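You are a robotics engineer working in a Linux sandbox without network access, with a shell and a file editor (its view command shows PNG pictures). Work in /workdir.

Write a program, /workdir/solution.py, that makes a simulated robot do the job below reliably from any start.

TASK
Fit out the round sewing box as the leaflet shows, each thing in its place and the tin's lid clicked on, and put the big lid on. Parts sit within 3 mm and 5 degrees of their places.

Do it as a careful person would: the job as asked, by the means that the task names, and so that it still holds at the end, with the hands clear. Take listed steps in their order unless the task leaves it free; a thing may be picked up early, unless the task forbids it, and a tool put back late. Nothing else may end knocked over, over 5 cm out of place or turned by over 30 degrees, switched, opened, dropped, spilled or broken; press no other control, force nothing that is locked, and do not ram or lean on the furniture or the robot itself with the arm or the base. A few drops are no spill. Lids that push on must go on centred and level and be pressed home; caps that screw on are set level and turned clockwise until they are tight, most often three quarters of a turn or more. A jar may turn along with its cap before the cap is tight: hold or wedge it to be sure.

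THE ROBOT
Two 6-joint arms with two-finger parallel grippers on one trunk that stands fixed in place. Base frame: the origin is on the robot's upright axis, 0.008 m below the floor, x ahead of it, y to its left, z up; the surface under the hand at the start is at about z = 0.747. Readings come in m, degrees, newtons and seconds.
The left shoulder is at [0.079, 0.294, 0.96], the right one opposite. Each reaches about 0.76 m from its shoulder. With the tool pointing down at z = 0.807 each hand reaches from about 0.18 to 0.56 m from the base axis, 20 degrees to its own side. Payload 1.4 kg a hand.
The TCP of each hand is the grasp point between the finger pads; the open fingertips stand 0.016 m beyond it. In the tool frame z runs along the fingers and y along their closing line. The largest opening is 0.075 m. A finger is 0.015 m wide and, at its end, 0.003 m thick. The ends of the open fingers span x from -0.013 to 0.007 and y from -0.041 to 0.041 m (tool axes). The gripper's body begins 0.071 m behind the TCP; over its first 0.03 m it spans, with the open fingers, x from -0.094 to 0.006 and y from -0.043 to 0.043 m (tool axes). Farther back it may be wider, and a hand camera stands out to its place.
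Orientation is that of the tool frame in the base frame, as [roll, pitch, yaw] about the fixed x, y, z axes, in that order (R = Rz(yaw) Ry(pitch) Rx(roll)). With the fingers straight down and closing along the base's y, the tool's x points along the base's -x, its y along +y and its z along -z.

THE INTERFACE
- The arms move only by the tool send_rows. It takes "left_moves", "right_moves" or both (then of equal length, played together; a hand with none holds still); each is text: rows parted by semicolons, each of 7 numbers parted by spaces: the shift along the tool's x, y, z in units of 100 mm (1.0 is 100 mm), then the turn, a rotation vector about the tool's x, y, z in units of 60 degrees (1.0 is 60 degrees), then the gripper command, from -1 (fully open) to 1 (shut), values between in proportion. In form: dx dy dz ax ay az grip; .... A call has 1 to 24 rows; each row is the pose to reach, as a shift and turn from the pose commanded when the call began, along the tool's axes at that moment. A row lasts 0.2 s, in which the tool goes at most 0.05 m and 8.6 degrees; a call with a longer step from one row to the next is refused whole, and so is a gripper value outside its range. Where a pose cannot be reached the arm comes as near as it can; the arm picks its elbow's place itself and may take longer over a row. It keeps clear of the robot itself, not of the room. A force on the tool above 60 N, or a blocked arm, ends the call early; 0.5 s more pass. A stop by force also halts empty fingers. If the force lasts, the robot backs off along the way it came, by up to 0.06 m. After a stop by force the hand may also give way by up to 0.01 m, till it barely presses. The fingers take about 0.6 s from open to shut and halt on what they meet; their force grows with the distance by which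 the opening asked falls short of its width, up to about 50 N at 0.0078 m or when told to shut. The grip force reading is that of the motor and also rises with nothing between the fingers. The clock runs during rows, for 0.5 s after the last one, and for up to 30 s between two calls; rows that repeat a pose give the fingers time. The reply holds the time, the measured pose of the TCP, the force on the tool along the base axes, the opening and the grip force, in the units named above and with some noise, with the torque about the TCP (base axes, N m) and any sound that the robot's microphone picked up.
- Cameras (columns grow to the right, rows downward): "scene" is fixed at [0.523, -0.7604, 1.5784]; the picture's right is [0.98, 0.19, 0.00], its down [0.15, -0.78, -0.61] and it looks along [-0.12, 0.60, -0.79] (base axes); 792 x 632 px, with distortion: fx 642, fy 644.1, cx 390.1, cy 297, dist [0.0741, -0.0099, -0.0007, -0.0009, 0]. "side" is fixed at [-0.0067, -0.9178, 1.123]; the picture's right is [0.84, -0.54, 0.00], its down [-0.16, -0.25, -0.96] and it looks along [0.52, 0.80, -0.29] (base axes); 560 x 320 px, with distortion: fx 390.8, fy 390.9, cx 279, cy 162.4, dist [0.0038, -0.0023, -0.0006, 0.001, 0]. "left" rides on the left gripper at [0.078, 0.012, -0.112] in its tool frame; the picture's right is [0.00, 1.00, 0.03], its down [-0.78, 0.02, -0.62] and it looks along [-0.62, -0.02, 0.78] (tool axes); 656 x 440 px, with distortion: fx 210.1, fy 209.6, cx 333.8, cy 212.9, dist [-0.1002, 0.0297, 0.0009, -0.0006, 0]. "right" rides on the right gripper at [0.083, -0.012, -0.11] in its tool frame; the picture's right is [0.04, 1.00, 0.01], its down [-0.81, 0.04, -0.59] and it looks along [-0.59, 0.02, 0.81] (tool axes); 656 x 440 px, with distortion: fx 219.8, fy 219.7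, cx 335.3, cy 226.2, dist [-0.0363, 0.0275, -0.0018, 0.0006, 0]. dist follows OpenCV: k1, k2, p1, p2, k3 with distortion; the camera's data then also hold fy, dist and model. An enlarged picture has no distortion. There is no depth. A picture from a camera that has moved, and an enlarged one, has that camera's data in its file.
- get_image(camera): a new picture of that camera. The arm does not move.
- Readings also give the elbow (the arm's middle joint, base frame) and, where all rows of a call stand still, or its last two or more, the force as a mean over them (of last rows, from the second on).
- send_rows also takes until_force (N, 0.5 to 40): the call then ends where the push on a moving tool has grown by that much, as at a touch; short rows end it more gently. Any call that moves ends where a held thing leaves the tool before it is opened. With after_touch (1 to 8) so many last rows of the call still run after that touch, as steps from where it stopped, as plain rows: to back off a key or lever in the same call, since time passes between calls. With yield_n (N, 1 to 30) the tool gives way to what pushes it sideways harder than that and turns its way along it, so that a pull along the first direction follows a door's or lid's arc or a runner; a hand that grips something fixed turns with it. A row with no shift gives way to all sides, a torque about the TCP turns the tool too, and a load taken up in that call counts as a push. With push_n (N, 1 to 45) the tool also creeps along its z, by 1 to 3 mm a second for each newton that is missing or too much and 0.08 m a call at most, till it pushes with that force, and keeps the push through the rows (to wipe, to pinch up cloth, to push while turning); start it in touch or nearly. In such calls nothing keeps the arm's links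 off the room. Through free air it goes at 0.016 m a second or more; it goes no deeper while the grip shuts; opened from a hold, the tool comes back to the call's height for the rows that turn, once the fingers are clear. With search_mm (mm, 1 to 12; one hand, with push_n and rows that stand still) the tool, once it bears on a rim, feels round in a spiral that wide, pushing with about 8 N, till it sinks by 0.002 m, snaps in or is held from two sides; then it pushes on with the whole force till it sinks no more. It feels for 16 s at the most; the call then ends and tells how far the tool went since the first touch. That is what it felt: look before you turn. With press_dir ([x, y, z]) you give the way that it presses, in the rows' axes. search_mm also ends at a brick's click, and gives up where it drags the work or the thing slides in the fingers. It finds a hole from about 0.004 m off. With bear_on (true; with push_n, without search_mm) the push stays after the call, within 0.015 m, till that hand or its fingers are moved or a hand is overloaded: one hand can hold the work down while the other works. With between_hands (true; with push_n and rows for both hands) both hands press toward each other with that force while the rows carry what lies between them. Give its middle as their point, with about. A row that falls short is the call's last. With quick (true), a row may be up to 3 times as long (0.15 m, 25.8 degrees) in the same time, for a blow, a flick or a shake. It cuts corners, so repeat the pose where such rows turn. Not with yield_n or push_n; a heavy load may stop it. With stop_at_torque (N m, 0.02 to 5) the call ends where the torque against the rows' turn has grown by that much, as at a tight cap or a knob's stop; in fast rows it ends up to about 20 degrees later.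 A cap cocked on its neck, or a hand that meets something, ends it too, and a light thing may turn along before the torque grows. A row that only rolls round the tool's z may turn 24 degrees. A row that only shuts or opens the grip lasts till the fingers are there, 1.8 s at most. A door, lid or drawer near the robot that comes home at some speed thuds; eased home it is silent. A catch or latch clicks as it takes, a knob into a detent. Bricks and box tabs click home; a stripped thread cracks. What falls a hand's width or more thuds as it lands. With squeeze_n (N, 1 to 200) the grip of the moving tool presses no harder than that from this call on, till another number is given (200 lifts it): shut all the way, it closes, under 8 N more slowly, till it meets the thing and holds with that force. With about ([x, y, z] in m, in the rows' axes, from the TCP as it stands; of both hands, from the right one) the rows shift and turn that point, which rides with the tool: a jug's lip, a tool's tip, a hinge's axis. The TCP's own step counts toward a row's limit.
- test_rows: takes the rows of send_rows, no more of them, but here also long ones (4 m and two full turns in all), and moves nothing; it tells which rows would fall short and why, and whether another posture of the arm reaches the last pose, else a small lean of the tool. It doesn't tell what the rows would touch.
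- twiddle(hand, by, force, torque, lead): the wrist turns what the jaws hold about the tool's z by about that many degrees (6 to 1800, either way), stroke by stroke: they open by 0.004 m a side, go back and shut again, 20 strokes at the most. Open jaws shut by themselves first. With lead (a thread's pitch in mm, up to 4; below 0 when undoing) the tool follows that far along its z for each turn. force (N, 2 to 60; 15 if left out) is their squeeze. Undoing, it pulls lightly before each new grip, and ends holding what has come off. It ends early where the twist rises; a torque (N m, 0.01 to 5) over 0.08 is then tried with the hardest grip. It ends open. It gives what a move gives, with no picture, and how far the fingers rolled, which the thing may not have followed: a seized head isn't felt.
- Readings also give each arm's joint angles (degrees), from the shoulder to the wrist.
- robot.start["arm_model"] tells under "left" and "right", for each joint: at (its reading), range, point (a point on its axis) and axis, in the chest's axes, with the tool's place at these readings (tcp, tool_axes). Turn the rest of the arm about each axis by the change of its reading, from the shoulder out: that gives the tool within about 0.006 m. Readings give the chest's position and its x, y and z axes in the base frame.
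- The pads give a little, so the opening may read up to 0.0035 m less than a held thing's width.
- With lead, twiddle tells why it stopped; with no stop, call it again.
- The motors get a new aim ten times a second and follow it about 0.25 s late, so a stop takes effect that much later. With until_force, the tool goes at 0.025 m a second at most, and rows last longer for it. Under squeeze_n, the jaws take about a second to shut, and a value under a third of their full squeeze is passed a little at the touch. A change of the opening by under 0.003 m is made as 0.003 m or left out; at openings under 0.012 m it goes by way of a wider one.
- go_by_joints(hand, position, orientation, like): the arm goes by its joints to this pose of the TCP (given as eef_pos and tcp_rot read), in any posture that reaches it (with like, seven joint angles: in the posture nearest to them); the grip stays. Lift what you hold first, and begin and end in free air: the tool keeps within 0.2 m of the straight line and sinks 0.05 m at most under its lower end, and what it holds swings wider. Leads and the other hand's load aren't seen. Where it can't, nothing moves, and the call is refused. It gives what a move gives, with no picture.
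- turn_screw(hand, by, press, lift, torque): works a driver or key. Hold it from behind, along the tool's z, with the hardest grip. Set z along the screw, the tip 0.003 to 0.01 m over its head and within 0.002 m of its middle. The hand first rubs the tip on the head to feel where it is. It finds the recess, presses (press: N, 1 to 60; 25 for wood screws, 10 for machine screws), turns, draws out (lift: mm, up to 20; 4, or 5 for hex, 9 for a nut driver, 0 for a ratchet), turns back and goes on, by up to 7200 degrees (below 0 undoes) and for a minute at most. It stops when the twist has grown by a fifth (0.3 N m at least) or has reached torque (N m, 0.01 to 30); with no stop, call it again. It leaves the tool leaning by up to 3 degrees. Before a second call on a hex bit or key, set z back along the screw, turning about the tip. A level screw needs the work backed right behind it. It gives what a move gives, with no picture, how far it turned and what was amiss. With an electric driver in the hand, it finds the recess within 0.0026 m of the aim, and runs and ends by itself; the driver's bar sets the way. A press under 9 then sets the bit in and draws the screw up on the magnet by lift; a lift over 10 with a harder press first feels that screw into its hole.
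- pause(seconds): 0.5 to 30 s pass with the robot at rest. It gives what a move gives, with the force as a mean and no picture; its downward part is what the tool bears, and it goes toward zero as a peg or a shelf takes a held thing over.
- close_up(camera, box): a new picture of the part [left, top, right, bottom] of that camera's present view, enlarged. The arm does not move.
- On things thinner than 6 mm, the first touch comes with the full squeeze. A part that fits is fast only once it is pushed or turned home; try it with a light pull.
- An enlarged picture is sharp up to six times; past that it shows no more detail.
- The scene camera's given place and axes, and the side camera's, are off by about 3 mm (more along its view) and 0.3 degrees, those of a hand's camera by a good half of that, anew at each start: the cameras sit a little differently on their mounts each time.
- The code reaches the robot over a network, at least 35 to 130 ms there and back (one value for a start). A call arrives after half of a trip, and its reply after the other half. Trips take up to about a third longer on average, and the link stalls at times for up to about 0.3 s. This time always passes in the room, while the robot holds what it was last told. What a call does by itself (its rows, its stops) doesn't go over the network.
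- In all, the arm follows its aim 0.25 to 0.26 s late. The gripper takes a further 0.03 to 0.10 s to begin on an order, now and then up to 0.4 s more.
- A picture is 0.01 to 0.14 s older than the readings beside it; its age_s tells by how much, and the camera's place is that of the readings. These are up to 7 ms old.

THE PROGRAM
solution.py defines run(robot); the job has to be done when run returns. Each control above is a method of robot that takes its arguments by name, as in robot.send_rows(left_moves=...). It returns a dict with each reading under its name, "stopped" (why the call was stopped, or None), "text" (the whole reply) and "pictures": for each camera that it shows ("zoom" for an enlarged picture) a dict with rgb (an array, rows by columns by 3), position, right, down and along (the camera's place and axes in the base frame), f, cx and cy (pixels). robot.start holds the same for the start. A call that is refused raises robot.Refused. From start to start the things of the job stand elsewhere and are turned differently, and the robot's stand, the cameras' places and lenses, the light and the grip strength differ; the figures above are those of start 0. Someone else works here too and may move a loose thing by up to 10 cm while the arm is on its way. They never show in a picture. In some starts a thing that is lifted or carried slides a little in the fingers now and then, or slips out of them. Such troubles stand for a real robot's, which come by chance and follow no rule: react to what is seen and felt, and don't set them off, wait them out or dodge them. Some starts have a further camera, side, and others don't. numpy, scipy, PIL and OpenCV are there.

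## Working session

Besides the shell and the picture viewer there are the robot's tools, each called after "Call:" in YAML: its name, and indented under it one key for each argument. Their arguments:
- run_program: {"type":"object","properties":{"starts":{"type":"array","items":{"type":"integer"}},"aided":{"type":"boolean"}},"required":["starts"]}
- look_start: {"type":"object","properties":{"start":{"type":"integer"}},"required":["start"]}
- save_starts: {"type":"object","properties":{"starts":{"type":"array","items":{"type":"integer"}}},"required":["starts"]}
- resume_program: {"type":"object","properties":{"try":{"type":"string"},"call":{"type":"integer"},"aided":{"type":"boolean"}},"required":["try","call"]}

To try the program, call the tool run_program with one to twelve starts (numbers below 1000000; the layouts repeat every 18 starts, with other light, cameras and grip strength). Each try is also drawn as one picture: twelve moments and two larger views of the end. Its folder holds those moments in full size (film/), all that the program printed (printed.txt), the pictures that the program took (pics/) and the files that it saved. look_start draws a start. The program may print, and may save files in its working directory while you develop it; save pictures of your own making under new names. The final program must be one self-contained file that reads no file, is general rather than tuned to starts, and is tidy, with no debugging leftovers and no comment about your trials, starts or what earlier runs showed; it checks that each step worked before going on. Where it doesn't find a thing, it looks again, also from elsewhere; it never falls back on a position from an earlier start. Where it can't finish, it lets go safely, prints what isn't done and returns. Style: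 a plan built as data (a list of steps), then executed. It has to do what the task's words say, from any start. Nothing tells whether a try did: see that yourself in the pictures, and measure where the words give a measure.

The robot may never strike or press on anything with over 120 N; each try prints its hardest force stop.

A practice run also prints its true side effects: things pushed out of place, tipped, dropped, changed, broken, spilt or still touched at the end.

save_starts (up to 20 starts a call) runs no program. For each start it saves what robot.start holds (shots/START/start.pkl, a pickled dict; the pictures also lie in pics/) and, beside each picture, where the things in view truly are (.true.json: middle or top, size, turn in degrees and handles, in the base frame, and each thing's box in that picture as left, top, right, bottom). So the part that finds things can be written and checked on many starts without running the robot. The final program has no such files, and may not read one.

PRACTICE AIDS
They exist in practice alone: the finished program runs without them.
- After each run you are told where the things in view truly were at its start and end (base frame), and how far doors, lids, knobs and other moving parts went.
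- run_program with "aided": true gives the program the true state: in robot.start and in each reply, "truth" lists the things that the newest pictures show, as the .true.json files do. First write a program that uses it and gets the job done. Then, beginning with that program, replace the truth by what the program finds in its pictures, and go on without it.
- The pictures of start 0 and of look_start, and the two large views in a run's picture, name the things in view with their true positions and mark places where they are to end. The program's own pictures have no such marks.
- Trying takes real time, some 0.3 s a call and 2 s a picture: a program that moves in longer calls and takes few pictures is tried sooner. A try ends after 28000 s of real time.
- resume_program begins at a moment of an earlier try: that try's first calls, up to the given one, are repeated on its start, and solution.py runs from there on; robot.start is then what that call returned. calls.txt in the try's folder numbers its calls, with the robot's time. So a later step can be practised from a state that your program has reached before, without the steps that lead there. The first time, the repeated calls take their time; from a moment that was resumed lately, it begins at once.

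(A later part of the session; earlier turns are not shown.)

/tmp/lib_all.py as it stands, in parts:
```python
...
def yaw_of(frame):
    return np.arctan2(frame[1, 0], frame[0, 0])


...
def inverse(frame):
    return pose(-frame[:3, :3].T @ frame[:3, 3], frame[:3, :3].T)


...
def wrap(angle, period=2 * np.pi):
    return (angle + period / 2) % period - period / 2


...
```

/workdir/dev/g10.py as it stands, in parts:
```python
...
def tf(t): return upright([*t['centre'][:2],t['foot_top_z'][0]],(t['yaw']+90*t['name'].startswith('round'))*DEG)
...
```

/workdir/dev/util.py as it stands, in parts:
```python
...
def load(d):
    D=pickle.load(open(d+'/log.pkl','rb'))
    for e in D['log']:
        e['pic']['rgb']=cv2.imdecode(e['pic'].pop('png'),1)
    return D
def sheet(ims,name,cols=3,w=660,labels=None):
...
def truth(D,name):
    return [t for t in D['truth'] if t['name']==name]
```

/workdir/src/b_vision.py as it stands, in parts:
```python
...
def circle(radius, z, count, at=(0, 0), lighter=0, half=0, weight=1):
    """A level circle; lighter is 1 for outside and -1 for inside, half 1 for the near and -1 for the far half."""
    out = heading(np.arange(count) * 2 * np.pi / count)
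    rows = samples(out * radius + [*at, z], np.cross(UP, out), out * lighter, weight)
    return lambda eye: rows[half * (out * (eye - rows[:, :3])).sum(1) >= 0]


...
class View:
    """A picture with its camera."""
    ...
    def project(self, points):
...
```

```bash
cd /workdir/dev; export OMP_NUM_THREADS=1; cat ../runs/005_start2/solution.py | sed -n 34,140p; python -c "
from util import *
D=load('/workdir/runs/005_start2');L=D['log']
print([(i,e['tag'],e.get('cam')) for i,e in enumerate(L)])
print(L[10].keys())
ix=[i for i,e in enumerate(L) if e['tag'] in('over','leaf','leafz','at red cotton reel','at cream divider','at button tin lid','at thimble','grip','at sewing box lid')]
seen=set();o=[]
for i in ix:
  if L[i]['tag'] not in seen: seen.add(L[i]['tag']);o.append(i)
sheet([L[i]['pic']['rgb'] for i in o],'a',3,600,[L[i]['tag'] for i in o])
"
```

```text
            q=np.clip(q+d*min(1,0.4/abs(d).max()),s.lim[:,0],s.lim[:,1])
        return q,np.linalg.norm(e)
import time,pickle,cv2
def proj(p,X):
    d=(np.atleast_2d(X)-p['position'])@np.array([p['right'],p['down'],p['along']]).T
    x,y=d[:,0]/d[:,2],d[:,1]/d[:,2]
    k=p.get('dist',np.zeros(5));r=x*x+y*y;s=1+k[0]*r+k[1]*r*r
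    return np.c_[p['f']*x*s+p['cx'],p['f']*y*s+p['cy']]
def toolR(yaw,tilt):
    return rv([0,0,np.radians(yaw)])@rv([0,-np.radians(tilt),0])@np.diag([-1.,1,-1])
def run(robot):
    S=robot.start
    ch={h:Chain(S,h) for h in('left','right')}
    cmd={h:read_pose(S,h) for h in ch}
    Q={h:ch[h].at.copy() for h in ch}
    last={'r':S}
    log=[]
    def go(h,T,grip=-1,hold=2):
        q,e=ch[h].ik(T,Q[h])
        if e>1e-3 or q[2]<np.radians(20): return False
        Q[h]=q
        A=cmd[h];D=np.linalg.inv(A)@T
        w=Rot.from_matrix(D[:3,:3]).as_rotvec();d=D[:3,3]
        n=int(max(np.linalg.norm(d)/0.04,np.degrees(np.linalg.norm(w))/8.3))+1
        rows=[np.r_[d*f*10,np.degrees(w)*f/60,grip] for f in list(np.arange(1,n+1)/n)+[1]*hold]
        r=robot.send_rows(**{h+'_moves':';'.join(' '.join('%.5f'%v for v in x) for x in rows)})
        if r['stopped']: print('STOP',r['stopped'])
        cmd[h]=T;last['r']=r
        return True
    def shot(tag,cam,X=None,rad=None,box=None):
        if X is not None:
            p=dict(S['pictures'][cam])
            if cam in ch:
                D=read_pose(last['r'],cam)@np.linalg.inv(read_pose(S,cam))
                p['position']=D[:3,:3]@p['position']+D[:3,3]
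                for k in('right','down','along'):p[k]=D[:3,:3]@p[k]
            u=proj(p,X)[0];s=rad*p['f']/((X-p['position'])@p['along'])
            H,W=p['rgb'].shape[:2]
            box=[max(0,u[0]-s),max(0,u[1]-s),min(W,u[0]+s),min(H,u[1]+s)]
        try:
            r=robot.get_image(camera=cam) if box is None else robot.close_up(camera=cam,box=[int(v) for v in box])
        except robot.Refused as e:
            print('refused',tag,box,e);return
        p=dict(list(r['pictures'].values())[0])
        p['png']=cv2.imencode('.png',p.pop('rgb'))[1]
        log.append(dict(tag=tag,cam=cam,pic=p,box=box,read={k:v for k,v in last['r'].items() if k not in('pictures','truth','text')},cmd={h:cmd[h].copy() for h in cmd}))
    for h,s in(('left',1),('right',-1)):
        go(h,pose(toolR(45*s,0),[0.26,0.5*s,0.98]));go(h,pose(toolR(85*s,0),[0.09,0.62*s,0.96]))
    shot('scene','scene')
    r=robot.get_image(camera='scene')
    tr={(t['name'],tuple(t['centre'])):t for t in S['truth']+r['truth']}.values()
    B=[t for t in tr if t['name'].startswith('round')][0];c=np.array(B['centre']);z0=B['foot_top_z'][0]
    shot('box','scene',c,0.115)
    if 'side' in S['pictures']: shot('side','side'); shot('box','side',c,0.08)
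    Rb=rv([0,0,np.radians(B['yaw']+90)])
    for y in(-0.3,-0.08,0.14,0.32):
        shot('tile','scene',c+Rb@[0.025,y,0],0.19)
    for h,s in(('left',1),('right',-1)):
        go(h,pose(toolR(45*s,0),[0.26,0.5*s,0.98]));go(h,pose(toolR(0,0),[0.34,0.25*s,0.98]))
        base=np.array([0.06,0.3*s])
        for yaw,tilt,off,z in[(0,0,(-.1,0),.2),(0,25,(-.03,0),.2),(0,0,(-.04,0),.12),(40,10,(0,.03),.10),(-40,10,(0,-.03),.10),(0,30,(.05,0),.09),(0,15,(0,0),.09),(70,0,(-.05,0),.1),(-70,0,(-.05,0),.1),(0,38,(0,0),.1),(30,32,(0,.04),.1),(-30,32,(0,-.04),.1)]:
            a=np.degrees(np.arctan2(*(c[:2]-base)[::-1]))
            p=c+rv([0,0,np.radians(a)])@[*off,0];p[2]=z0+z
            if go(h,pose(toolR(a+yaw,tilt),p),grip=0.3):
                shot('over',h);shot('overz',h,c,0.115)
        if go(h,pose(toolR(-15*s,50),[c[0]+0.03,c[1]+0.15*s,z0+0.25]),grip=-1):
            shot('leaf',h);shot('leafz',h,box=[170,60,490,275])
        go(h,pose(toolR(-30*s,10),[c[0]-0.1,c[1]+0.15*s,z0+0.18]),grip=0.3)
        for t in tr:
            if 'board' in t['name'] or t is B: continue
            X=np.array(t['centre']);d=np.linalg.norm(X[:2]-base)
            if (X[1]>0)!=(s>0): continue
            a=np.degrees(np.arctan2(*(X[:2]-base)[::-1]))
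            if 'divider' in t['name']: a=(t['yaw']+90)%180-90
            for tilt in(5,15,25,35,42):
                if go(h,pose(toolR(a,tilt),[X[0],X[1],z0+0.095]),grip=-1):
                    shot('at '+t['name'],h);shot('atz '+t['name'],h,X,max(0.045,t['size'][0]*.6));break
        go(h,pose(toolR(0,0),[0.34,0.25*s,0.98]));go(h,pose(toolR(45*s,0),[0.26,0.5*s,0.98]))
    go('left',pose(toolR(0,0),[0.33,0.13,1.0]),grip=0)
    go('right',pose(toolR(0,0),[0.34,-0.25,0.98]))
    print(go('right',pose(toolR(90,55),[0.35,-0.05,1.08])))
    shot('grip','right');shot('gripz','right',np.array([0.35,0.13,1.05]),0.09)
    go('left',pose(toolR(-90,0),[0.33,0.15,1.0]),grip=0)
    shot('grip','right');shot('gripz','right',np.array([0.33,0.15,1.05]),0.09)
    pickle.dump(dict(log=log,truth=list(tr),start={k:v for k,v in S.items()}),open('log.pkl','wb'))
[(0, 'scene', 'scene'), (1, 'box', 'scene'), (2, 'side', 'side'), (3, 'box', 'side'), (4, 'tile', 'scene'), (5, 'tile', 'scene'), (6, 'tile', 'scene'), (7, 'tile', 'scene'), (8, 'over', 'left'), (9, 'overz', 'left'), (10, 'over', 'left'), (11, 'overz', 'left'), (12, 'over', 'left'), (13, 'overz', 'left'), (14, 'over', 'left'), (15, 'overz', 'left'), (16, 'over', 'left'), (17, 'overz', 'left'), (18, 'over', 'left'), (19, 'overz', 'left'), (20, 'over', 'left'), (21, 'overz', 'left'), (22, 'leaf', 'left'), (23, 'leafz', 'left'), (24, 'at cream divider', 'left'), (25, 'atz cream divider', 'left'), (26, 'at teal divider', 'left'), (27, 'atz teal divider', 'left'), (28, 'at red cotton reel', 'left'), (29, 'atz red cotton reel', 'left'), (30, 'at orange cotton reel', 'left'), (31, 'atz orange cotton reel', 'left'), (32, 'at yellow cotton reel', 'left'), (33, 'atz yellow cotton reel', 'left'), (34, 'at purple cotton reel', 'left'), (35, 'atz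 purple cotton reel', 'left'), (36, 'at blue cotton reel', 'left'), (37, 'atz blue cotton reel', 'left'), (38, 'at green cotton reel', 'left'), (39, 'atz green cotton reel', 'left'), (40, 'at thimble', 'left'), (41, 'atz thimble', 'left'), (42, 'at pincushion', 'left'), (43, 'atz pincushion', 'left'), (44, 'at button tin', 'left'), (45, 'atz button tin', 'left'), (46, 'at button tin lid', 'left'), (47, 'atz button tin lid', 'left'), (48, 'over', 'right'), (49, 'overz', 'right'), (50, 'over', 'right'), (51, 'overz', 'right'), (52, 'over', 'right'), (53, 'overz', 'right'), (54, 'over', 'right'), (55, 'overz', 'right'), (56, 'over', 'right'), (57, 'overz', 'right'), (58, 'over', 'right'), (59, 'overz', 'right'), (60, 'over', 'right'), (61, 'overz', 'right'), (62, 'over', 'right'), (63, 'overz', 'right'), (64, 'over', 'right'), (65, 'overz', 'right'), (66, 'over', 'right'), (67, 'overz', 'right'), (68, 'over', 'right'), (69, 'overz', 'right'), (70, 'over', 'right'), (71, 'overz', 'right'), (72, 'leaf', 'right'), (73, 'leafz', 'right'), (74, 'at thimble', 'right'), (75, 'atz thimble', 'right'), (76, 'at sewing box lid', 'right'), (77, 'atz sewing box lid', 'right'), (78, 'grip', 'right'), (79, 'gripz', 'right'), (80, 'grip', 'right'), (81, 'gripz', 'right')]
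dict_keys(['tag', 'cam', 'pic', 'box', 'read', 'cmd'])
```

View /workdir/v/a.png

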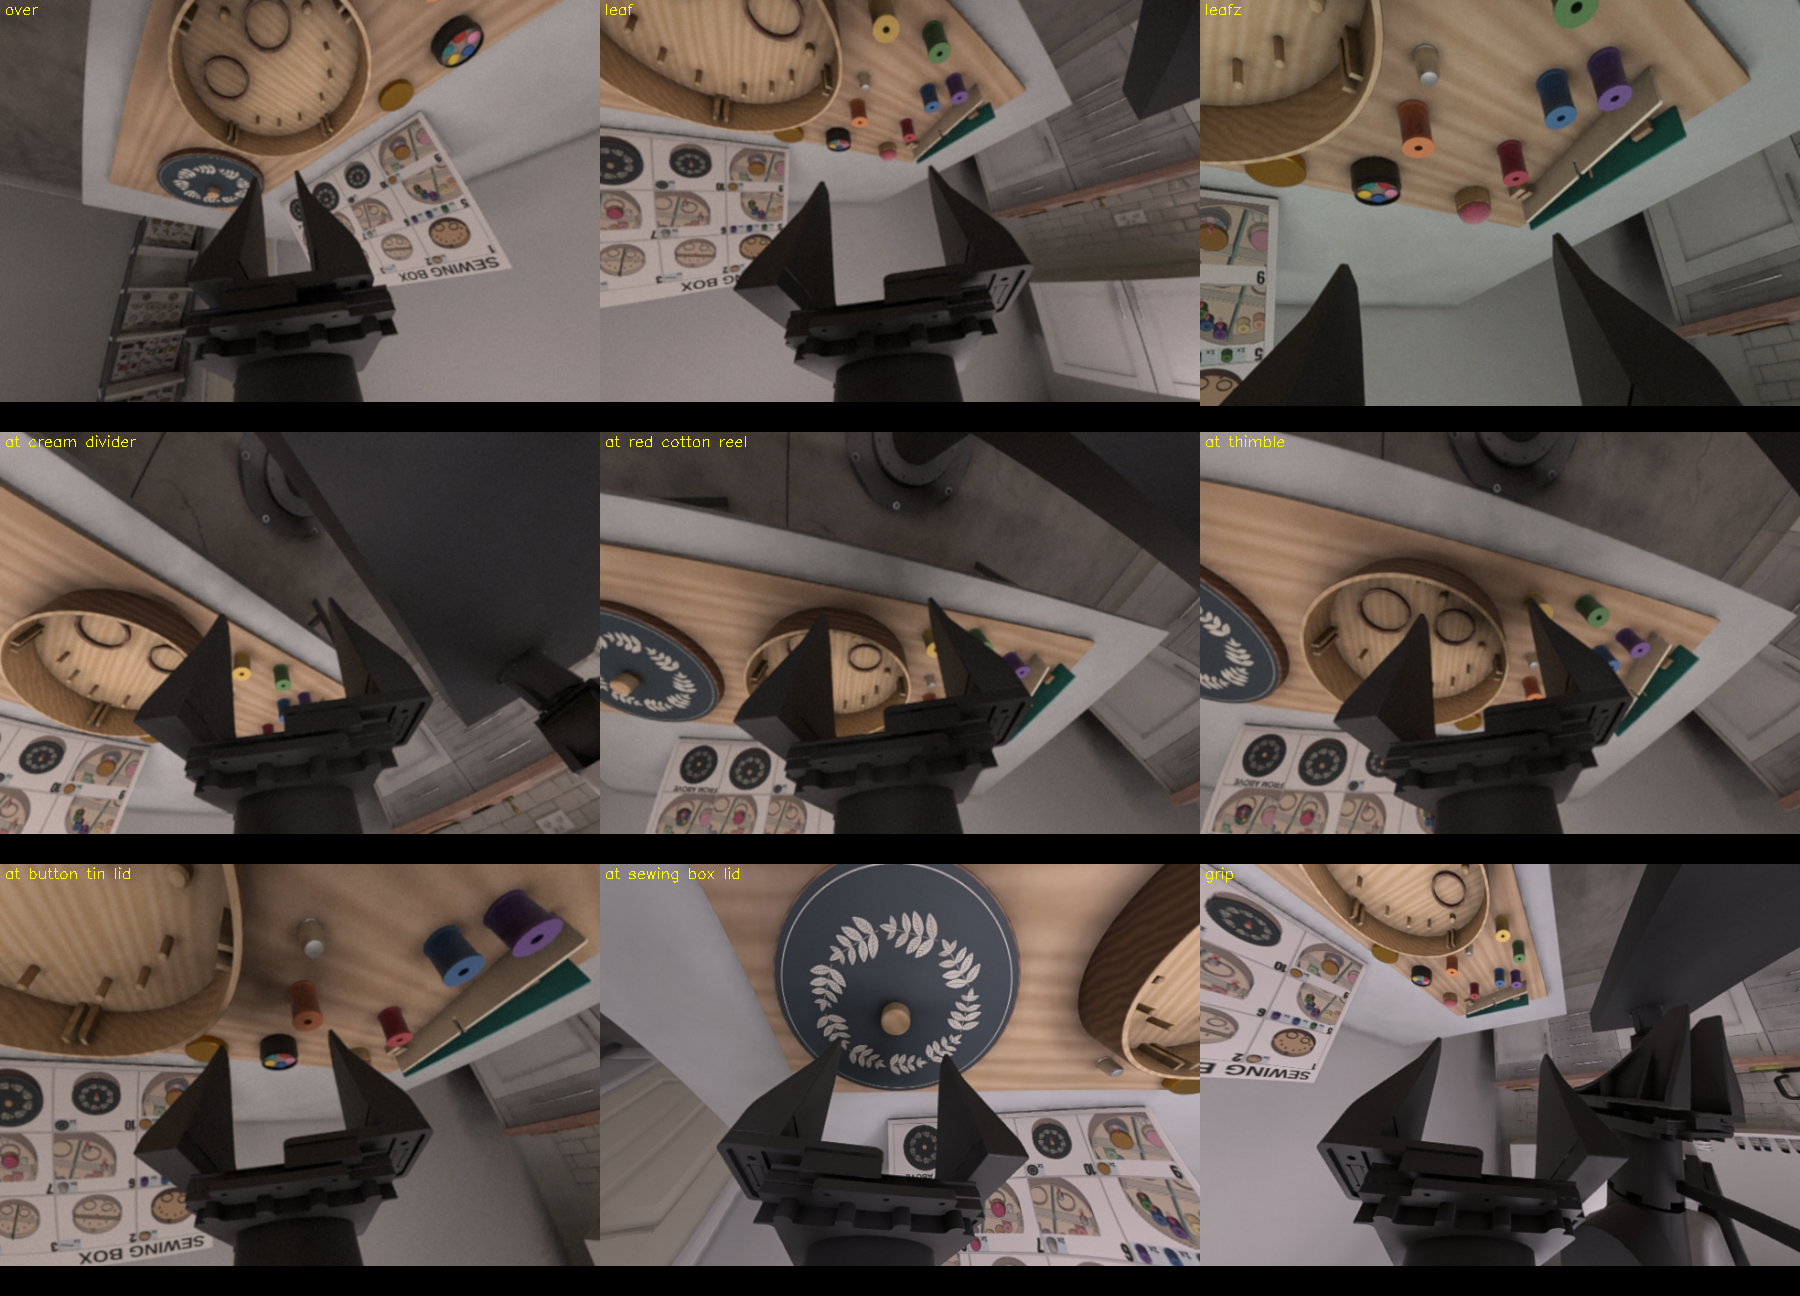

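```bash
cd /workdir/dev; export OMP_NUM_THREADS=1; ls ../runs/002_start4 ../runs/003_start4; grep -n "" ../runs/003_start4/printed.txt | cut -c1-200 | head -30; python -c "
from bundle import *
D=load('/workdir/runs/005_start3');L=D['log']
for e in L[:12]+[e for e in L if e['tag']=='leafz']: p=e['pic'];print(e['tag'],p['rgb'].shape,round(p['f']),round(p['cx']),round(p['cy']),np.round(p['along'],2),e['box'] and np.round(e['box']))
m=D['start']['arm_model']['left'];print(m)
print(D['start']['left_eef_pos'],D['start']['left_tcp_rot'],D['start']['left_joint angles'], L[12]['read'])
"
```

```text
../runs/002_start4:
box.png
calls.txt
film
film.png
l1.png
l2.png
l3.png
l4.png
l5.png
leaf.png
parts.png
pics
printed.txt
solution.py

../runs/003_start4:
calls.txt
film
film.png
log.pkl
pics
printed.txt
solution.py
1:t0.8 dt0.39 err mm [0. 0. 0.] fk [ 0.1 -0.1  0.4] q [15.5 12.4 91.7 75.6 89.6 15.3] dq [-0.03 -0.08  0.   -0.02 -0.04 -0.03] F [0.0, 0.7, -0.2] None []
2:time: 0.8
3:left_eef_pos: [0.2737, 0.4399, 1.0047]
4:left_tcp_rot: [179.5, -0.2, -179.7]
5:left_ft_force: [-0.2, 0.5, 0.2]
6:left_mean force: [0.53, 0.05, -0.06]
7:left_moment: [0.0, -0.02, 0.05]
8:left_gripper_width: 0.075
9:left_grip_force: 0.0
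10:left_joint angles: [-28.2, 4.8, 0.0, 94.0, 81.2, 90.5, -27.9]
11:left_elbow: [0.0968, 0.32, 1.2229]
12:right_eef_pos: [0.3338, -0.2108, 0.9756]
13:right_tcp_rot: [179.6, 0.1, -179.8]
14:right_ft_force: [0.0, 0.7, -0.2]
15:right_mean force: [-0.17, 0.17, 0.01]
16:right_moment: [0.01, 0.0, -0.01]
17:right_gripper_width: 0.075
18:right_grip_force: 0.0
19:right_joint angles: [15.5, 12.4, 0.0, 91.7, 75.6, 89.6, 15.3]
20:right_elbow: [0.134, -0.279, 1.218]
21:right joints allow a turn about the tool's z of: [100.0, -140.0]
22:chest position: [-0.0, 0.0, 0.96]
23:chest axes: [[1.0, 0.0, 0.0], [0.0, 1.0, 0.0], [0.0, 0.0, 1.0]]
24:{'stopped': None, 'time': 0.8, 'left_eef_pos': [0.2737, 0.4399, 1.0047], 'left_tcp_rot': [179.5, -0.2, -179.7], 'left_ft_force': [-0.2, 0.5, 0.2], 'left_mean force': [0.53, 0.05, -0.06], 'left_mome
25:t2.6 dt0.85 err mm [-1.6  1.   0.3] fk [-0.2 -0.1 -0. ] q [24.1 41.2 73.6 65.3 89.6 23.9] dq [ 0.08 -0.21  0.33 -0.02 -0.4  -0.12] F [-4.3, -2.6, -0.7] None []
26:t3.5 dt0.36 err mm [-1.   1.5 -0.1] fk [ 0.3 -0.1  0.4] q [24.1 41.3 73.4 65.2 89.6 23.9] dq [ 0.08 -0.11  0.13 -0.12 -0.4  -0.12] F [-2.9, -0.8, -0.8] None []
27:t6.3 dt1.12 err mm [-1.   1.5 -0.1] fk [ 0.3 -0.1  0.4] q [24.1 41.3 73.4 65.2 89.6 23.9] dq [ 0.08 -0.11  0.13 -0.12 -0.4  -0.12] F [-3.8, -0.5, -1.0] None []
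28:joint 0
29:t7.2 dt0.69 err mm [0.3 1.3 0.6] fk [-0.   0.1  0.1] q [27.1 41.6 72.8 65.6 89.8 24. ] dq [ 0.08  0.19 -0.47  0.28 -0.2  -0.02] F [-4.5, -3.3, -1.0] None []
30:t8.0 dt0.39 err mm [ 0.5  0.4 -0.3] fk [-0.2 -0.3 -0.2] q [27.2 41.6 73.1 65.4 89.7 24. ] dq [-0.12  0.19 -0.17  0.08 -0.3  -0.02] F [0.7, 1.0, 0.4] None []
scene (632, 792, 3) 853 387 313 [ 0.18 -0.61 -0.77] None
box (632, 792, 3) 3255 359 425 [ 0.18 -0.61 -0.77] [314. 202. 480. 368.]
side (320, 560, 3) 435 268 160 [ 0.07 -0.97 -0.22] None
box (318, 560, 3) 2230 210 -5 [ 0.07 -0.97 -0.22] [251. 161. 313. 223.]
tile (632, 792, 3) 2282 219 748 [ 0.18 -0.61 -0.77] [336.  32. 573. 269.]
tile (632, 792, 3) 2063 361 489 [ 0.18 -0.61 -0.77] [271. 111. 533. 373.]
tile (632, 792, 3) 1851 503 229 [ 0.18 -0.61 -0.77] [192. 208. 485. 500.]
tile (632, 792, 3) 1674 619 15 [ 0.18 -0.61 -0.77] [112. 305. 435. 628.]
leaf (440, 656, 3) 200 320 218 [ 0.95 -0.33 -0.  ] None
leafz (444, 656, 3) 388 309 328 [ 0.95 -0.33 -0.  ] [170  60 490 275]
at cream divider (440, 656, 3) 200 320 218 [ 0.81 -0.15 -0.56] None
atz cream divider (444, 656, 3) 303 337 348 [ 0.81 -0.15 -0.56] [177.   3. 454. 280.]
leafz (444, 656, 3) 388 309 328 [ 0.95 -0.33 -0.  ] [170  60 490 275]
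leafz (444, 656, 3) 419 301 350 [0.95 0.32 0.01] [170  60 490 275]
{'at': [-29.76, 5.16, 0.0, 100.06, 74.95, 90.58, -29.53], 'range': [[-148.0, 173.0], [-88.0, 118.0], [0.0, 0.0], [2.0, 175.0], [-88.0, 88.0], [2.0, 178.0], [-118.0, 118.0]], 'point': [[0.06, 0.3, -0.0409], [0.0774, 0.3099, 0.0], [0.0774, 0.3099, 0.0], [0.098, 0.3217, 0.2629], [0.3169, 0.4468, 0.2565], [0.351, 0.4663, 0.1824], [0.3164, 0.447, 0.1472]], 'axis': [[0.0, 0.0, -1.0], [-0.4963, 0.8682, 0.0], [0.0, 0.0, 0.0], [-0.4963, 0.8682, 0.0], [-0.4963, 0.8682, 0.0], [0.8681, 0.4963, -0.0031], [0.0077, -0.0072, 0.9999]], 'slides': [False, False, False, False, False, False, False], 'tcp': [0.2714, 0.4478, 0.0165], 'tool_axes': [[-1.0, -0.004, 0.0077], [-0.004, 1.0, 0.0073], [-0.0077, 0.0072, -0.9999]]}
[0.2716, 0.4478, 0.9763] [179.6, -0.4, -179.8] [-29.8, 5.2, 0.0, 100.1, 75.0, 90.6, -29.5] {'stopped': None, 'time': 23.4, 'left_eef_pos': [0.5611, 0.1705, 0.8511], 'left_tcp_rot': [-179.6, 15.2, 173.8], 'left_ft_force': [-5.7, 2.2, -0.8], 'left_mean force': [-6.73, 1.43, -0.45], 'left_moment': [-0.04, 0.01, -0.03], 'left_gripper_width': 0.075, 'left_grip_force': 0.1, 'left_joint angles': [14.4, 58.4, 0.0, 46.2, 60.3, 91.8, 7.9], 'left_elbow': [0.2969, 0.239, 1.0981], 'right_eef_pos': [0.0904, -0.62, 0.9599], 'right_tcp_rot': [-179.9, 0.0, 95.4], 'right_ft_force': [0.4, 0.3, -0.2], 'right_mean force': [-0.27, 0.1, 0.11], 'right_moment': [0.02, -0.03, 0.02], 'right_gripper_width': 0.075, 'right_grip_force': 0.1, 'right_joint angles': [-84.5, 20.7, 0.0, 84.6, 74.7, 90.1, 0.1], 'right_elbow': [0.0709, -0.4129, 1.2071], "left joints allow a turn about the tool's z of": [130.0, -110.0], 'chest position': [0.0, -0.0001, 0.96], 'chest axes': [[1.0, 0.0, 0.0], [0.0, 1.0, 0.0], [0.0, 0.0, 1.0]]}
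```

```bash
cd /workdir/dev; sed -n 25,90p ../runs/003_start4/printed.txt | sed 's/fk \[[^]]*\]//; s/dt[0-9.]* //; s/ F \[.*//' | head -64; grep -n "joint" -A8 ../runs/003_start4/solution.py | tail -30
```

```text
t2.6 err mm [-1.6  1.   0.3]  q [24.1 41.2 73.6 65.3 89.6 23.9] dq [ 0.08 -0.21  0.33 -0.02 -0.4  -0.12]
t3.5 err mm [-1.   1.5 -0.1]  q [24.1 41.3 73.4 65.2 89.6 23.9] dq [ 0.08 -0.11  0.13 -0.12 -0.4  -0.12]
t6.3 err mm [-1.   1.5 -0.1]  q [24.1 41.3 73.4 65.2 89.6 23.9] dq [ 0.08 -0.11  0.13 -0.12 -0.4  -0.12]
joint 0
t7.2 err mm [0.3 1.3 0.6]  q [27.1 41.6 72.8 65.6 89.8 24. ] dq [ 0.08  0.19 -0.47  0.28 -0.2  -0.02]
t8.0 err mm [ 0.5  0.4 -0.3]  q [27.2 41.6 73.1 65.4 89.7 24. ] dq [-0.12  0.19 -0.17  0.08 -0.3  -0.02]
t8.8 err mm [-0.7  0.  -1.2]  q [27.6 41.5 73.4 65.3 89.9 24. ] dq [-0.02  0.09  0.13 -0.02 -0.1  -0.02]
t9.9 err mm [-0.7  0.8 -0.9]  q [27.4 41.5 73.3 65.3 89.9 24. ] dq [ 0.08  0.09  0.03 -0.02 -0.1  -0.02]
t10.7 err mm [-0.8 -0.2 -0.8]  q [27.  41.4 73.4 65.3 89.9 24. ] dq [-0.02 -0.01  0.13 -0.02 -0.1  -0.02]
t11.6 err mm [-0.5  0.2 -0.9]  q [26.8 41.5 73.4 65.2 89.9 23.9] dq [ 0.08  0.09  0.13 -0.12 -0.1  -0.12]
t12.4 err mm [ 0.2  0.5 -0.8]  q [26.4 41.5 73.3 65.2 89.9 24. ] dq [-0.02  0.09  0.03 -0.12 -0.1  -0.02]
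t13.2 err mm [ 0.1  0.1 -0.7]  q [26.1 41.5 73.2 65.3 89.9 23.9] dq [-0.02  0.09 -0.07 -0.02 -0.1  -0.12]
t14.2 err mm [-0.4  0.8 -1. ]  q [25.9 41.5 73.3 65.2 89.9 24. ] dq [ 0.08  0.09  0.03 -0.12 -0.1  -0.02]
t15.0 err mm [-0.5  0.8 -0.9]  q [25.6 41.5 73.4 65.2 89.9 24. ] dq [ 0.08  0.09  0.13 -0.12 -0.1  -0.02]
t15.8 err mm [-0.3  0.5 -1.1]  q [25.1 41.5 73.3 65.3 89.9 23.9] dq [ 0.08  0.09  0.03 -0.02 -0.1  -0.12]
t16.7 err mm [-1.   0.6 -1.3]  q [24.1 41.5 73.4 65.2 89.9 23.9] dq [ 0.08  0.09  0.13 -0.12 -0.1  -0.12]
t17.5 err mm [-0.3  0.7 -0.4]  q [23.1 41.5 73.2 65.4 89.9 23.9] dq [ 0.08  0.09 -0.07  0.08 -0.1  -0.12]
t18.3 err mm [-1.  -0.3 -0.9]  q [21.  41.4 73.5 65.3 90.  23.9] dq [-0.02 -0.01  0.23 -0.02  0.   -0.12]
t19.2 err mm [-1.6  0.3 -0.8]  q [24.1 41.4 73.5 65.4 89.9 24. ] dq [ 0.08 -0.01  0.23  0.08 -0.1  -0.02]
joint 1
t20.0 err mm [-1.4 -0.5 -2.1]  q [24.  39.8 73.5 65.3 89.9 24. ] dq [-0.02  0.19  0.23 -0.02 -0.1  -0.02]
t20.9 err mm [-0.   0.  -1.3]  q [24.  39.8 73.  65.5 89.9 24. ] dq [-0.02  0.37 -0.27  0.18 -0.1  -0.02]
t21.7 err mm [-1.1  0.2 -1.5]  q [24.1 39.1 73.8 64.9 90.  24. ] dq [ 0.08 -0.15  0.53 -0.42  0.   -0.02]
t22.5 err mm [-0.5  0.2  0. ]  q [24.1 39.1 73.8 64.9 90.  24. ] dq [ 0.08 -0.33  0.53 -0.42  0.   -0.02]
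t23.4 err mm [0.1 0.8 0.6]  q [24.1 39.6 73.2 65.3 90.1 24. ] dq [ 0.08 -0.01 -0.07 -0.02  0.1  -0.02]
t24.2 err mm [0.2 1.1 1.6]  q [24.2 39.6 73.2 65.2 90.1 24. ] dq [ 0.18 -0.19 -0.07 -0.12  0.1  -0.02]
t25.0 err mm [-0.5  0.7  1.1]  q [24.2 39.6 73.6 65.1 90.1 24. ] dq [ 0.18 -0.37  0.33 -0.22  0.1  -0.02]
t25.9 err mm [0.4 0.7 0.7]  q [24.1 40.3 72.8 65.7 90.  24. ] dq [ 0.08  0.15 -0.47  0.38  0.   -0.02]
t26.7 err mm [-0.6  0.1  0.2]  q [24.1 40.3 73.3 65.4 90.  24. ] dq [ 0.08 -0.03  0.03  0.08  0.   -0.02]
t27.6 err mm [-0.8  0.3  0.5]  q [24.1 40.3 73.6 65.3 90.  24. ] dq [ 0.08 -0.21  0.33 -0.02  0.   -0.02]
t28.4 err mm [-0.9  0.2  1.4]  q [24.1 40.3 73.8 65.1 90.  24. ] dq [ 0.08 -0.51  0.53 -0.22  0.   -0.02]
t29.2 err mm [-0.8 -0.3  0.8]  q [24.  41.  73.8 65.1 90.  24. ] dq [-0.02 -0.41  0.53 -0.22  0.   -0.02]
t30.1 err mm [-1.  -0.3  1.3]  q [24.1 41.5 73.8 65.1 90.  24. ] dq [ 0.08 -0.51  0.53 -0.22  0.   -0.02]
t30.9 err mm [-0.3  0.4  2.2]  q [24.1 42.6 73.7 65.1 90.1 24. ] dq [ 0.08 -0.61  0.43 -0.22  0.1  -0.02]
t31.8 err mm [-1.6 -0.3 -1.1]  q [24.1 41.3 73.7 65.2 90.1 24. ] dq [ 0.08 -0.11  0.43 -0.12  0.1  -0.02]
joint 2
t32.7 err mm [-1.2  0.  -0.8]  q [24.1 41.3 75.5 65.1 90.  24. ] dq [ 0.08 -0.11  0.43 -0.22  0.   -0.02]
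t33.5 err mm [-0.4  0.3 -0.6]  q [24.1 41.3 75.6 65.1 90.  24. ] dq [ 0.08 -0.11  0.35 -0.22  0.   -0.02]
t34.3 err mm [-0.5  0.1 -0.8]  q [24.1 41.3 75.8 65.  90.  24. ] dq [ 0.08 -0.11  0.37 -0.32  0.   -0.02]
t35.2 err mm [-0.2  0.2 -0.4]  q [24.1 41.4 75.4 65.1 90.  24. ] dq [ 0.08 -0.01  0.15 -0.22  0.   -0.02]
t36.0 err mm [-0.1  0.3 -0.1]  q [24.1 41.3 75.2 65.2 90.  24. ] dq [ 0.08 -0.11  0.13 -0.12  0.   -0.02]
t36.9 err mm [-0.4  0.5  0.1]  q [24.1 41.3 74.9 65.3 90.  24. ] dq [ 0.08 -0.11  0.01 -0.02  0.   -0.02]
t37.7 err mm [-0.7  0.7 -0.3]  q [24.2 41.3 74.8 65.3 90.  24. ] dq [ 0.18 -0.11  0.09 -0.02  0.   -0.02]
t38.5 err mm [-0.5  0.8 -0.5]  q [24.1 41.5 74.5 65.3 90.  24. ] dq [ 0.08  0.09 -0.03 -0.02  0.   -0.02]
t39.4 err mm [0.6 1.5 0.7]  q [24.2 41.6 73.8 65.6 90.  24. ] dq [ 0.18  0.19 -0.55  0.28  0.   -0.02]
t40.2 err mm [-0.   1.4  0.4]  q [24.2 41.6 73.7 65.7 90.  24. ] dq [ 0.18  0.19 -0.47  0.38  0.   -0.02]
t41.1 err mm [-1.3  1.1 -0.4]  q [24.2 41.3 74.1 65.2 90.  24. ] dq [ 0.18 -0.11  0.23 -0.12  0.   -0.02]
t42.0 err mm [-1.   0.5 -0.9]  q [24.2 41.3 73.7 65.1 90.  24. ] dq [ 0.18 -0.11  0.43 -0.22  0.   -0.02]
t42.8 err mm [-1.9  0.6 -0.2]  q [24.2 41.2 73.  65.3 90.  24. ] dq [ 0.18 -0.21  0.33 -0.02  0.   -0.02]
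t43.6 err mm [0.1 0.8 1. ]  q [24.1 41.4 71.2 65.4 90.  24. ] dq [ 0.08 -0.01 -0.27  0.08  0.   -0.02]
t44.5 err mm [-0.3  0.3  0.1]  q [24.1 41.4 73.3 65.3 90.  24. ] dq [ 0.08 -0.01  0.03 -0.02  0.   -0.02]
joint 3
t45.3 err mm [ 0.5  0.7 -0.6]  q [24.1 41.3 73.5 67.8 90.  24. ] dq [ 0.08 -0.11  0.23 -0.52  0.   -0.02]
t46.2 err mm [-0.1  1.4  0.6]  q [24.2 41.3 73.3 68.5 90.1 24. ] dq [ 0.18 -0.11  0.03 -0.12  0.1  -0.02]
t47.0 err mm [0.1 0.8 1. ]  q [24.1 41.3 73.1 69.  90.  24. ] dq [ 0.08 -0.11 -0.17  0.08  0.   -0.02]
t47.8 err mm [-0.   0.9  0.6]  q [24.2 41.5 73.1 68.8 90.1 24. ] dq [ 0.18  0.09 -0.17  0.18  0.1  -0.02]
t48.7 err mm [-0.7 -0.3 -1.2]  q [24.  41.5 73.4 68.3 89.9 24. ] dq [-0.02  0.09  0.13 -0.02 -0.1  -0.02]
t49.5 err mm [-0.6  0.2 -0.8]  q [24.1 41.4 73.4 68.  90.  24. ] dq [ 0.08 -0.01  0.13 -0.02  0.   -0.02]
t50.4 err mm [-1.6 -0.2 -0.8]  q [24.1 41.5 73.4 67.9 90.  24. ] dq [ 0.08  0.09  0.13  0.18  0.   -0.02]
t51.2 err mm [-1.2  0.1 -1. ]  q [24.1 41.5 73.4 67.6 90.  24. ] dq [ 0.08  0.09  0.13  0.18  0.   -0.02]
t52.0 err mm [-0.8  0.1 -0.9]  q [24.1 41.5 73.4 67.1 90.  24. ] dq [ 0.08  0.09  0.13 -0.02  0.   -0.02]
t52.9 err mm [-2.1 -0.2 -0.7]  q [24.1 41.5 73.4 67.1 90.  24. ] dq [ 0.08  0.09  0.13  0.28  0.   -0.02]
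t53.7 err mm [-1.5  0.1 -0.4]  q [24.2 41.5 73.3 66.6 90.  24. ] dq [ 0.18  0.09  0.03  0.28  0.   -0.02]
t54.5 err mm [-1.1  0.1 -0.3]  q [24.1 41.4 73.4 65.4 90.1 24. ] dq [ 0.08 -0.01  0.13  0.08  0.1  -0.02]
50:        q=np.radians(r[h+'_joint angles'])[USED]
51-        qc,_=ch.ik(T,q)
52-        M=read_pose(r,h)
53-        print('t%.1f dt%.2f'%(r['time'],time.time()-t),'err mm',np.round((M[:3,3]-T[:3,3])*1e3,1),'fk',np.round((ch.fk(q)[:3,3]-M[:3,3])*1e3,1),'q',np.degrees(q).round(1),'dq',np.degrees(q-qc).round(2),'F',r[h+'_ft_force'],r['stopped'],list(r['pictures']))
54-        log.append((T,{k:v for k,v in r.items() if k!='pictures'}))
55-        return r
56-    T=st['T'].copy()
57-    r=go(T); print(r['text']); print({k:v for k,v in r.items() if k not in('pictures','text')})
58-    T=pose(np.diag([-1,1,-1]),[0.42,-0.12,0.87])
--
62:        print('joint',j)
63-        for d in [3,3.3,3.6,3.3,3,2.7,2.4,2.1,1.8,1.5,1,0,-1,-3,0]:
64-            q=q0.copy();q[j]+=np.radians(d)*(-1 if j==1 else 1)*(0.6 if j in(1,2) else 1)
65-            go(ch.fk(q))
66-    for g in [1,0.5,0,-0.5,-1]:
67-        r=go(T,grip=g,hold=4);print(r[h+'_gripper_width'],r[h+'_grip_force'])
68-        t=time.time();r=robot.get_image(camera=h);print(time.time()-t,r['text'],list(r))
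69-        r=robot.close_up(camera=h,box=[220,140,450,294])
70-    pickle.dump(log,open('log.pkl','wb'))
```

```bash
cd /workdir/dev; export OMP_NUM_THREADS=1; python -c "
from bundle import *
ims=[]
for s in (0,1,6,10):
    S=pickle.load(open(f'/workdir/shots/{s}/start.pkl','rb'));v=View(S['pictures']['scene'])
    im=(255*(v.rgb/255.)**.55).astype(np.uint8)
    for z,col in((0.85,(0,255,0)),(0.81,(255,0,0))):
      P=v.project(np.array([[.16,.45,z],[.16,-.45,z],[-.06,-.45,z],[-.06,.45,z]]))
      cv2.polylines(im,[P.round().astype(np.int32)],True,col)
    for y in(.3,-.3): cv2.circle(im,tuple(v.project(np.array([.06,y,.85])).round().astype(int).tolist()),3,(255,255,0),-1)
    ims.append(im)
sheet(ims,'a',2,760)
"
```

```text
(no output)
```

View /workdir/v/a.png

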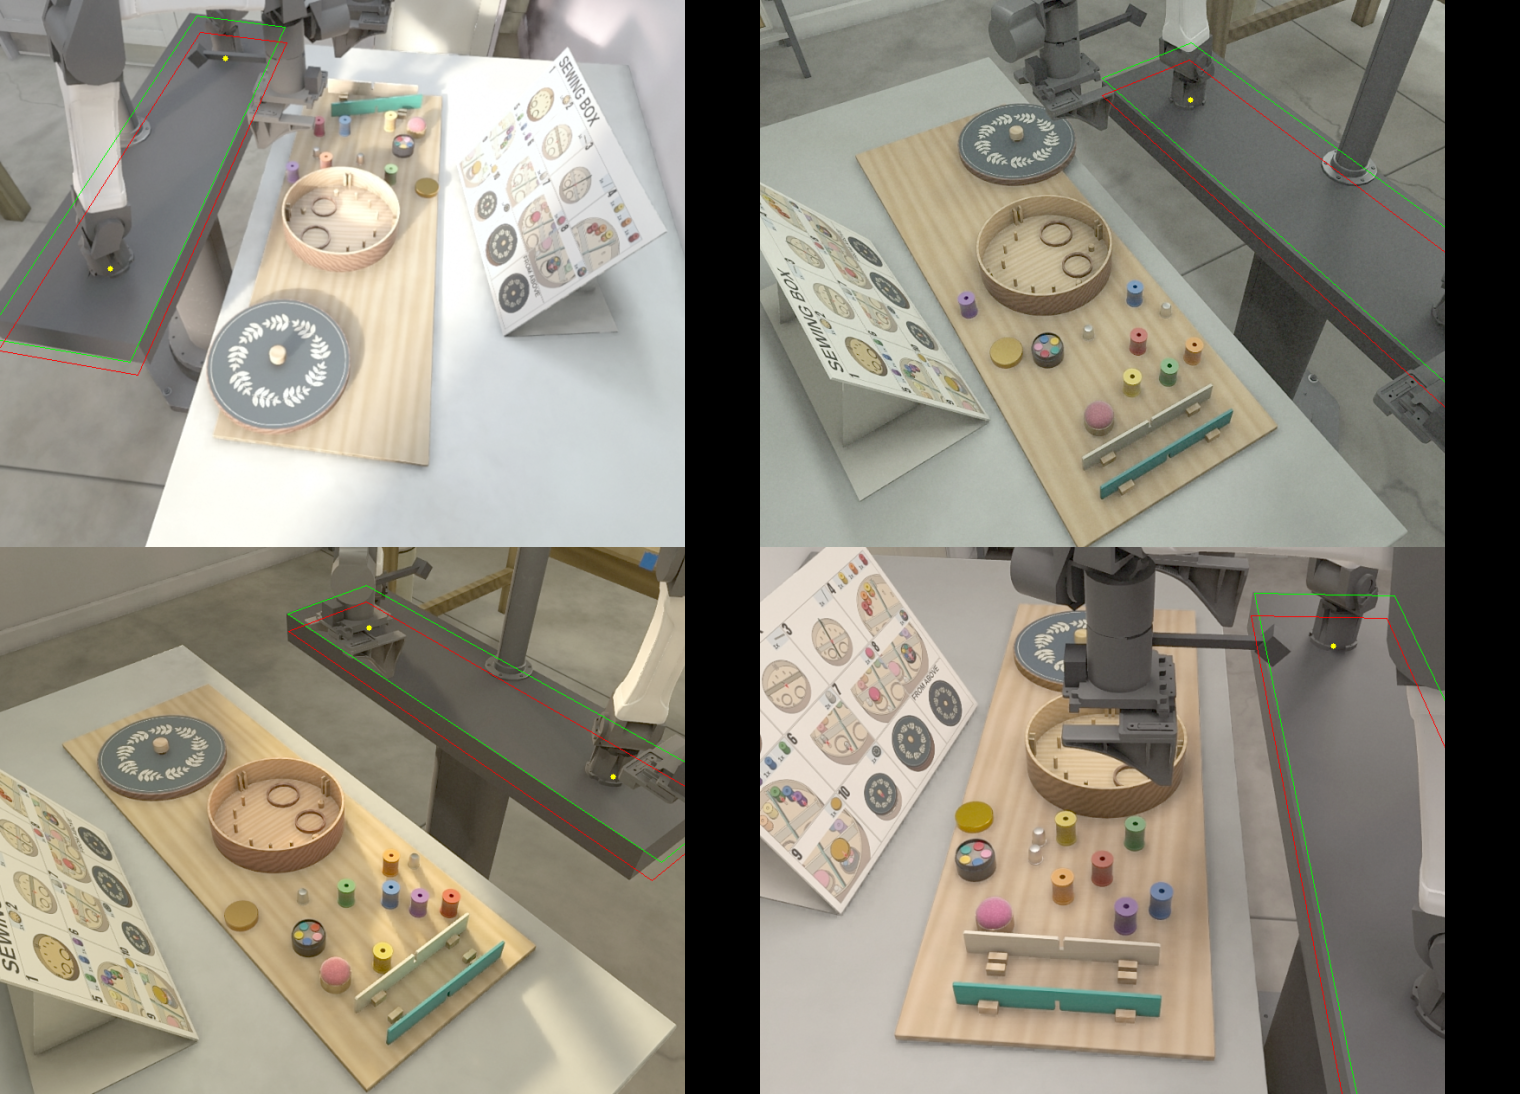

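```bash
cd /workdir/dev; export OMP_NUM_THREADS=1; df -h /workdir /tmp | tail -2; du -sh ../runs ../runs/005_start2/pics; ls ../runs/005_start2/pics | head -5; ls ../runs/005_start2/pics | wc -l; python -c "
from g10 import *
import glob
for s in range(18):
    T={}
    for f in glob.glob(f'/workdir/shots/{s}/pics/*.true.json'):
        for t in json.load(open(f))['things']: T[t['name'],tuple(t['centre'])]=t
    T=list(T.values());pickle.dump(T,open(f'/workdir/shots/{s}/truth.pkl','wb'))
    B=tf([t for t in T if t['name'].startswith('round')][0]);o=[]
    for n in('cream divider','teal divider','sewing box lid'):
        for t in T:
            if t['name']==n: F=inverse(B)@tf(t);o.append((*(F[:3,3]*1e3).round().astype(int).tolist(),round(wrap(yaw_of(F)/DEG,180))))
    print(s,len(T),o,[t['centre'][:2] for t in T if t['name']=='sewing box lid'])
"
```

```text
/dev/vda        252G  2.4G   79G   3% /
/dev/vda        252G  2.4G   79G   3% /
760M	../runs
000_left.json
000_left.png
000_right.json
000_right.png
000_scene.json
174
0 16 [(24, 410, 0, 0), (39, 351, 1, 16), (-61, -303, 0, 46)] [[0.351, -0.378]]
1 16 [(26, 345, 0, 0), (26, 390, 0, 0), (-96, -295, 0, -9)] [[0.338, -0.466]]
2 16 [(13, 343, 0, 12), (27, 390, 0, 0), (49, -285, 0, -90)] [[0.544, -0.341]]
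3 16 [(26, 371, 0, 0), (25, 345, 0, 0), (-59, -285, 0, 88)] [[0.412, -0.446]]
4 16 [(23, 345, 0, 0), (23, 389, 1, 0), (-58, -276, 0, -45)] [[0.415, -0.386]]
5 16 [(24, 390, 0, 0), (24, 345, 0, 0), (-80, -283, 0, -22)] [[0.241, -0.421]]
6 16 [(26, 345, 0, 0), (24, 405, 0, -1), (60, -269, 0, 4)] [[0.55, -0.279]]
7 16 [(27, 345, 0, 0), (28, 390, 0, 0), (22, -262, 0, 21)] [[0.521, -0.259]]
8 16 [(26, 345, 0, 0), (26, 390, 0, 0), (-63, -262, 0, -19)] [[0.381, -0.466]]
9 16 [(23, 389, 0, 0), (24, 344, 0, 0), (-45, -288, 0, -77)] [[0.459, -0.292]]
10 16 [(27, 328, 0, 0), (25, 390, 0, 0), (56, -275, 0, 35)] [[0.432, -0.403]]
11 16 [(33, 394, 0, 16), (25, 345, 0, 0), (-46, -308, 0, -40)] [[0.362, -0.34]]
12 16 [(26, 390, 0, 0), (33, 360, 0, 0), (-92, -267, 0, -30)] [[0.311, -0.428]]
13 16 [(22, 390, 0, 0), (22, 345, 0, 0), (52, -291, 0, 1)] [[0.636, -0.291]]
14 16 [(24, 345, 0, 0), (23, 390, 0, 0), (4, -292, 0, 88)] [[0.43, -0.38]]
15 16 [(28, 390, 0, 0), (27, 345, 0, 0), (35, -272, 0, -45)] [[0.514, -0.403]]
16 16 [(7, 326, 0, 3), (28, 389, 0, 0), (-57, -260, 0, 48)] [[0.305, -0.382]]
17 16 [(26, 344, 0, 0), (26, 389, 0, 16), (-5, -272, 0, 6)] [[0.507, -0.259]]
```

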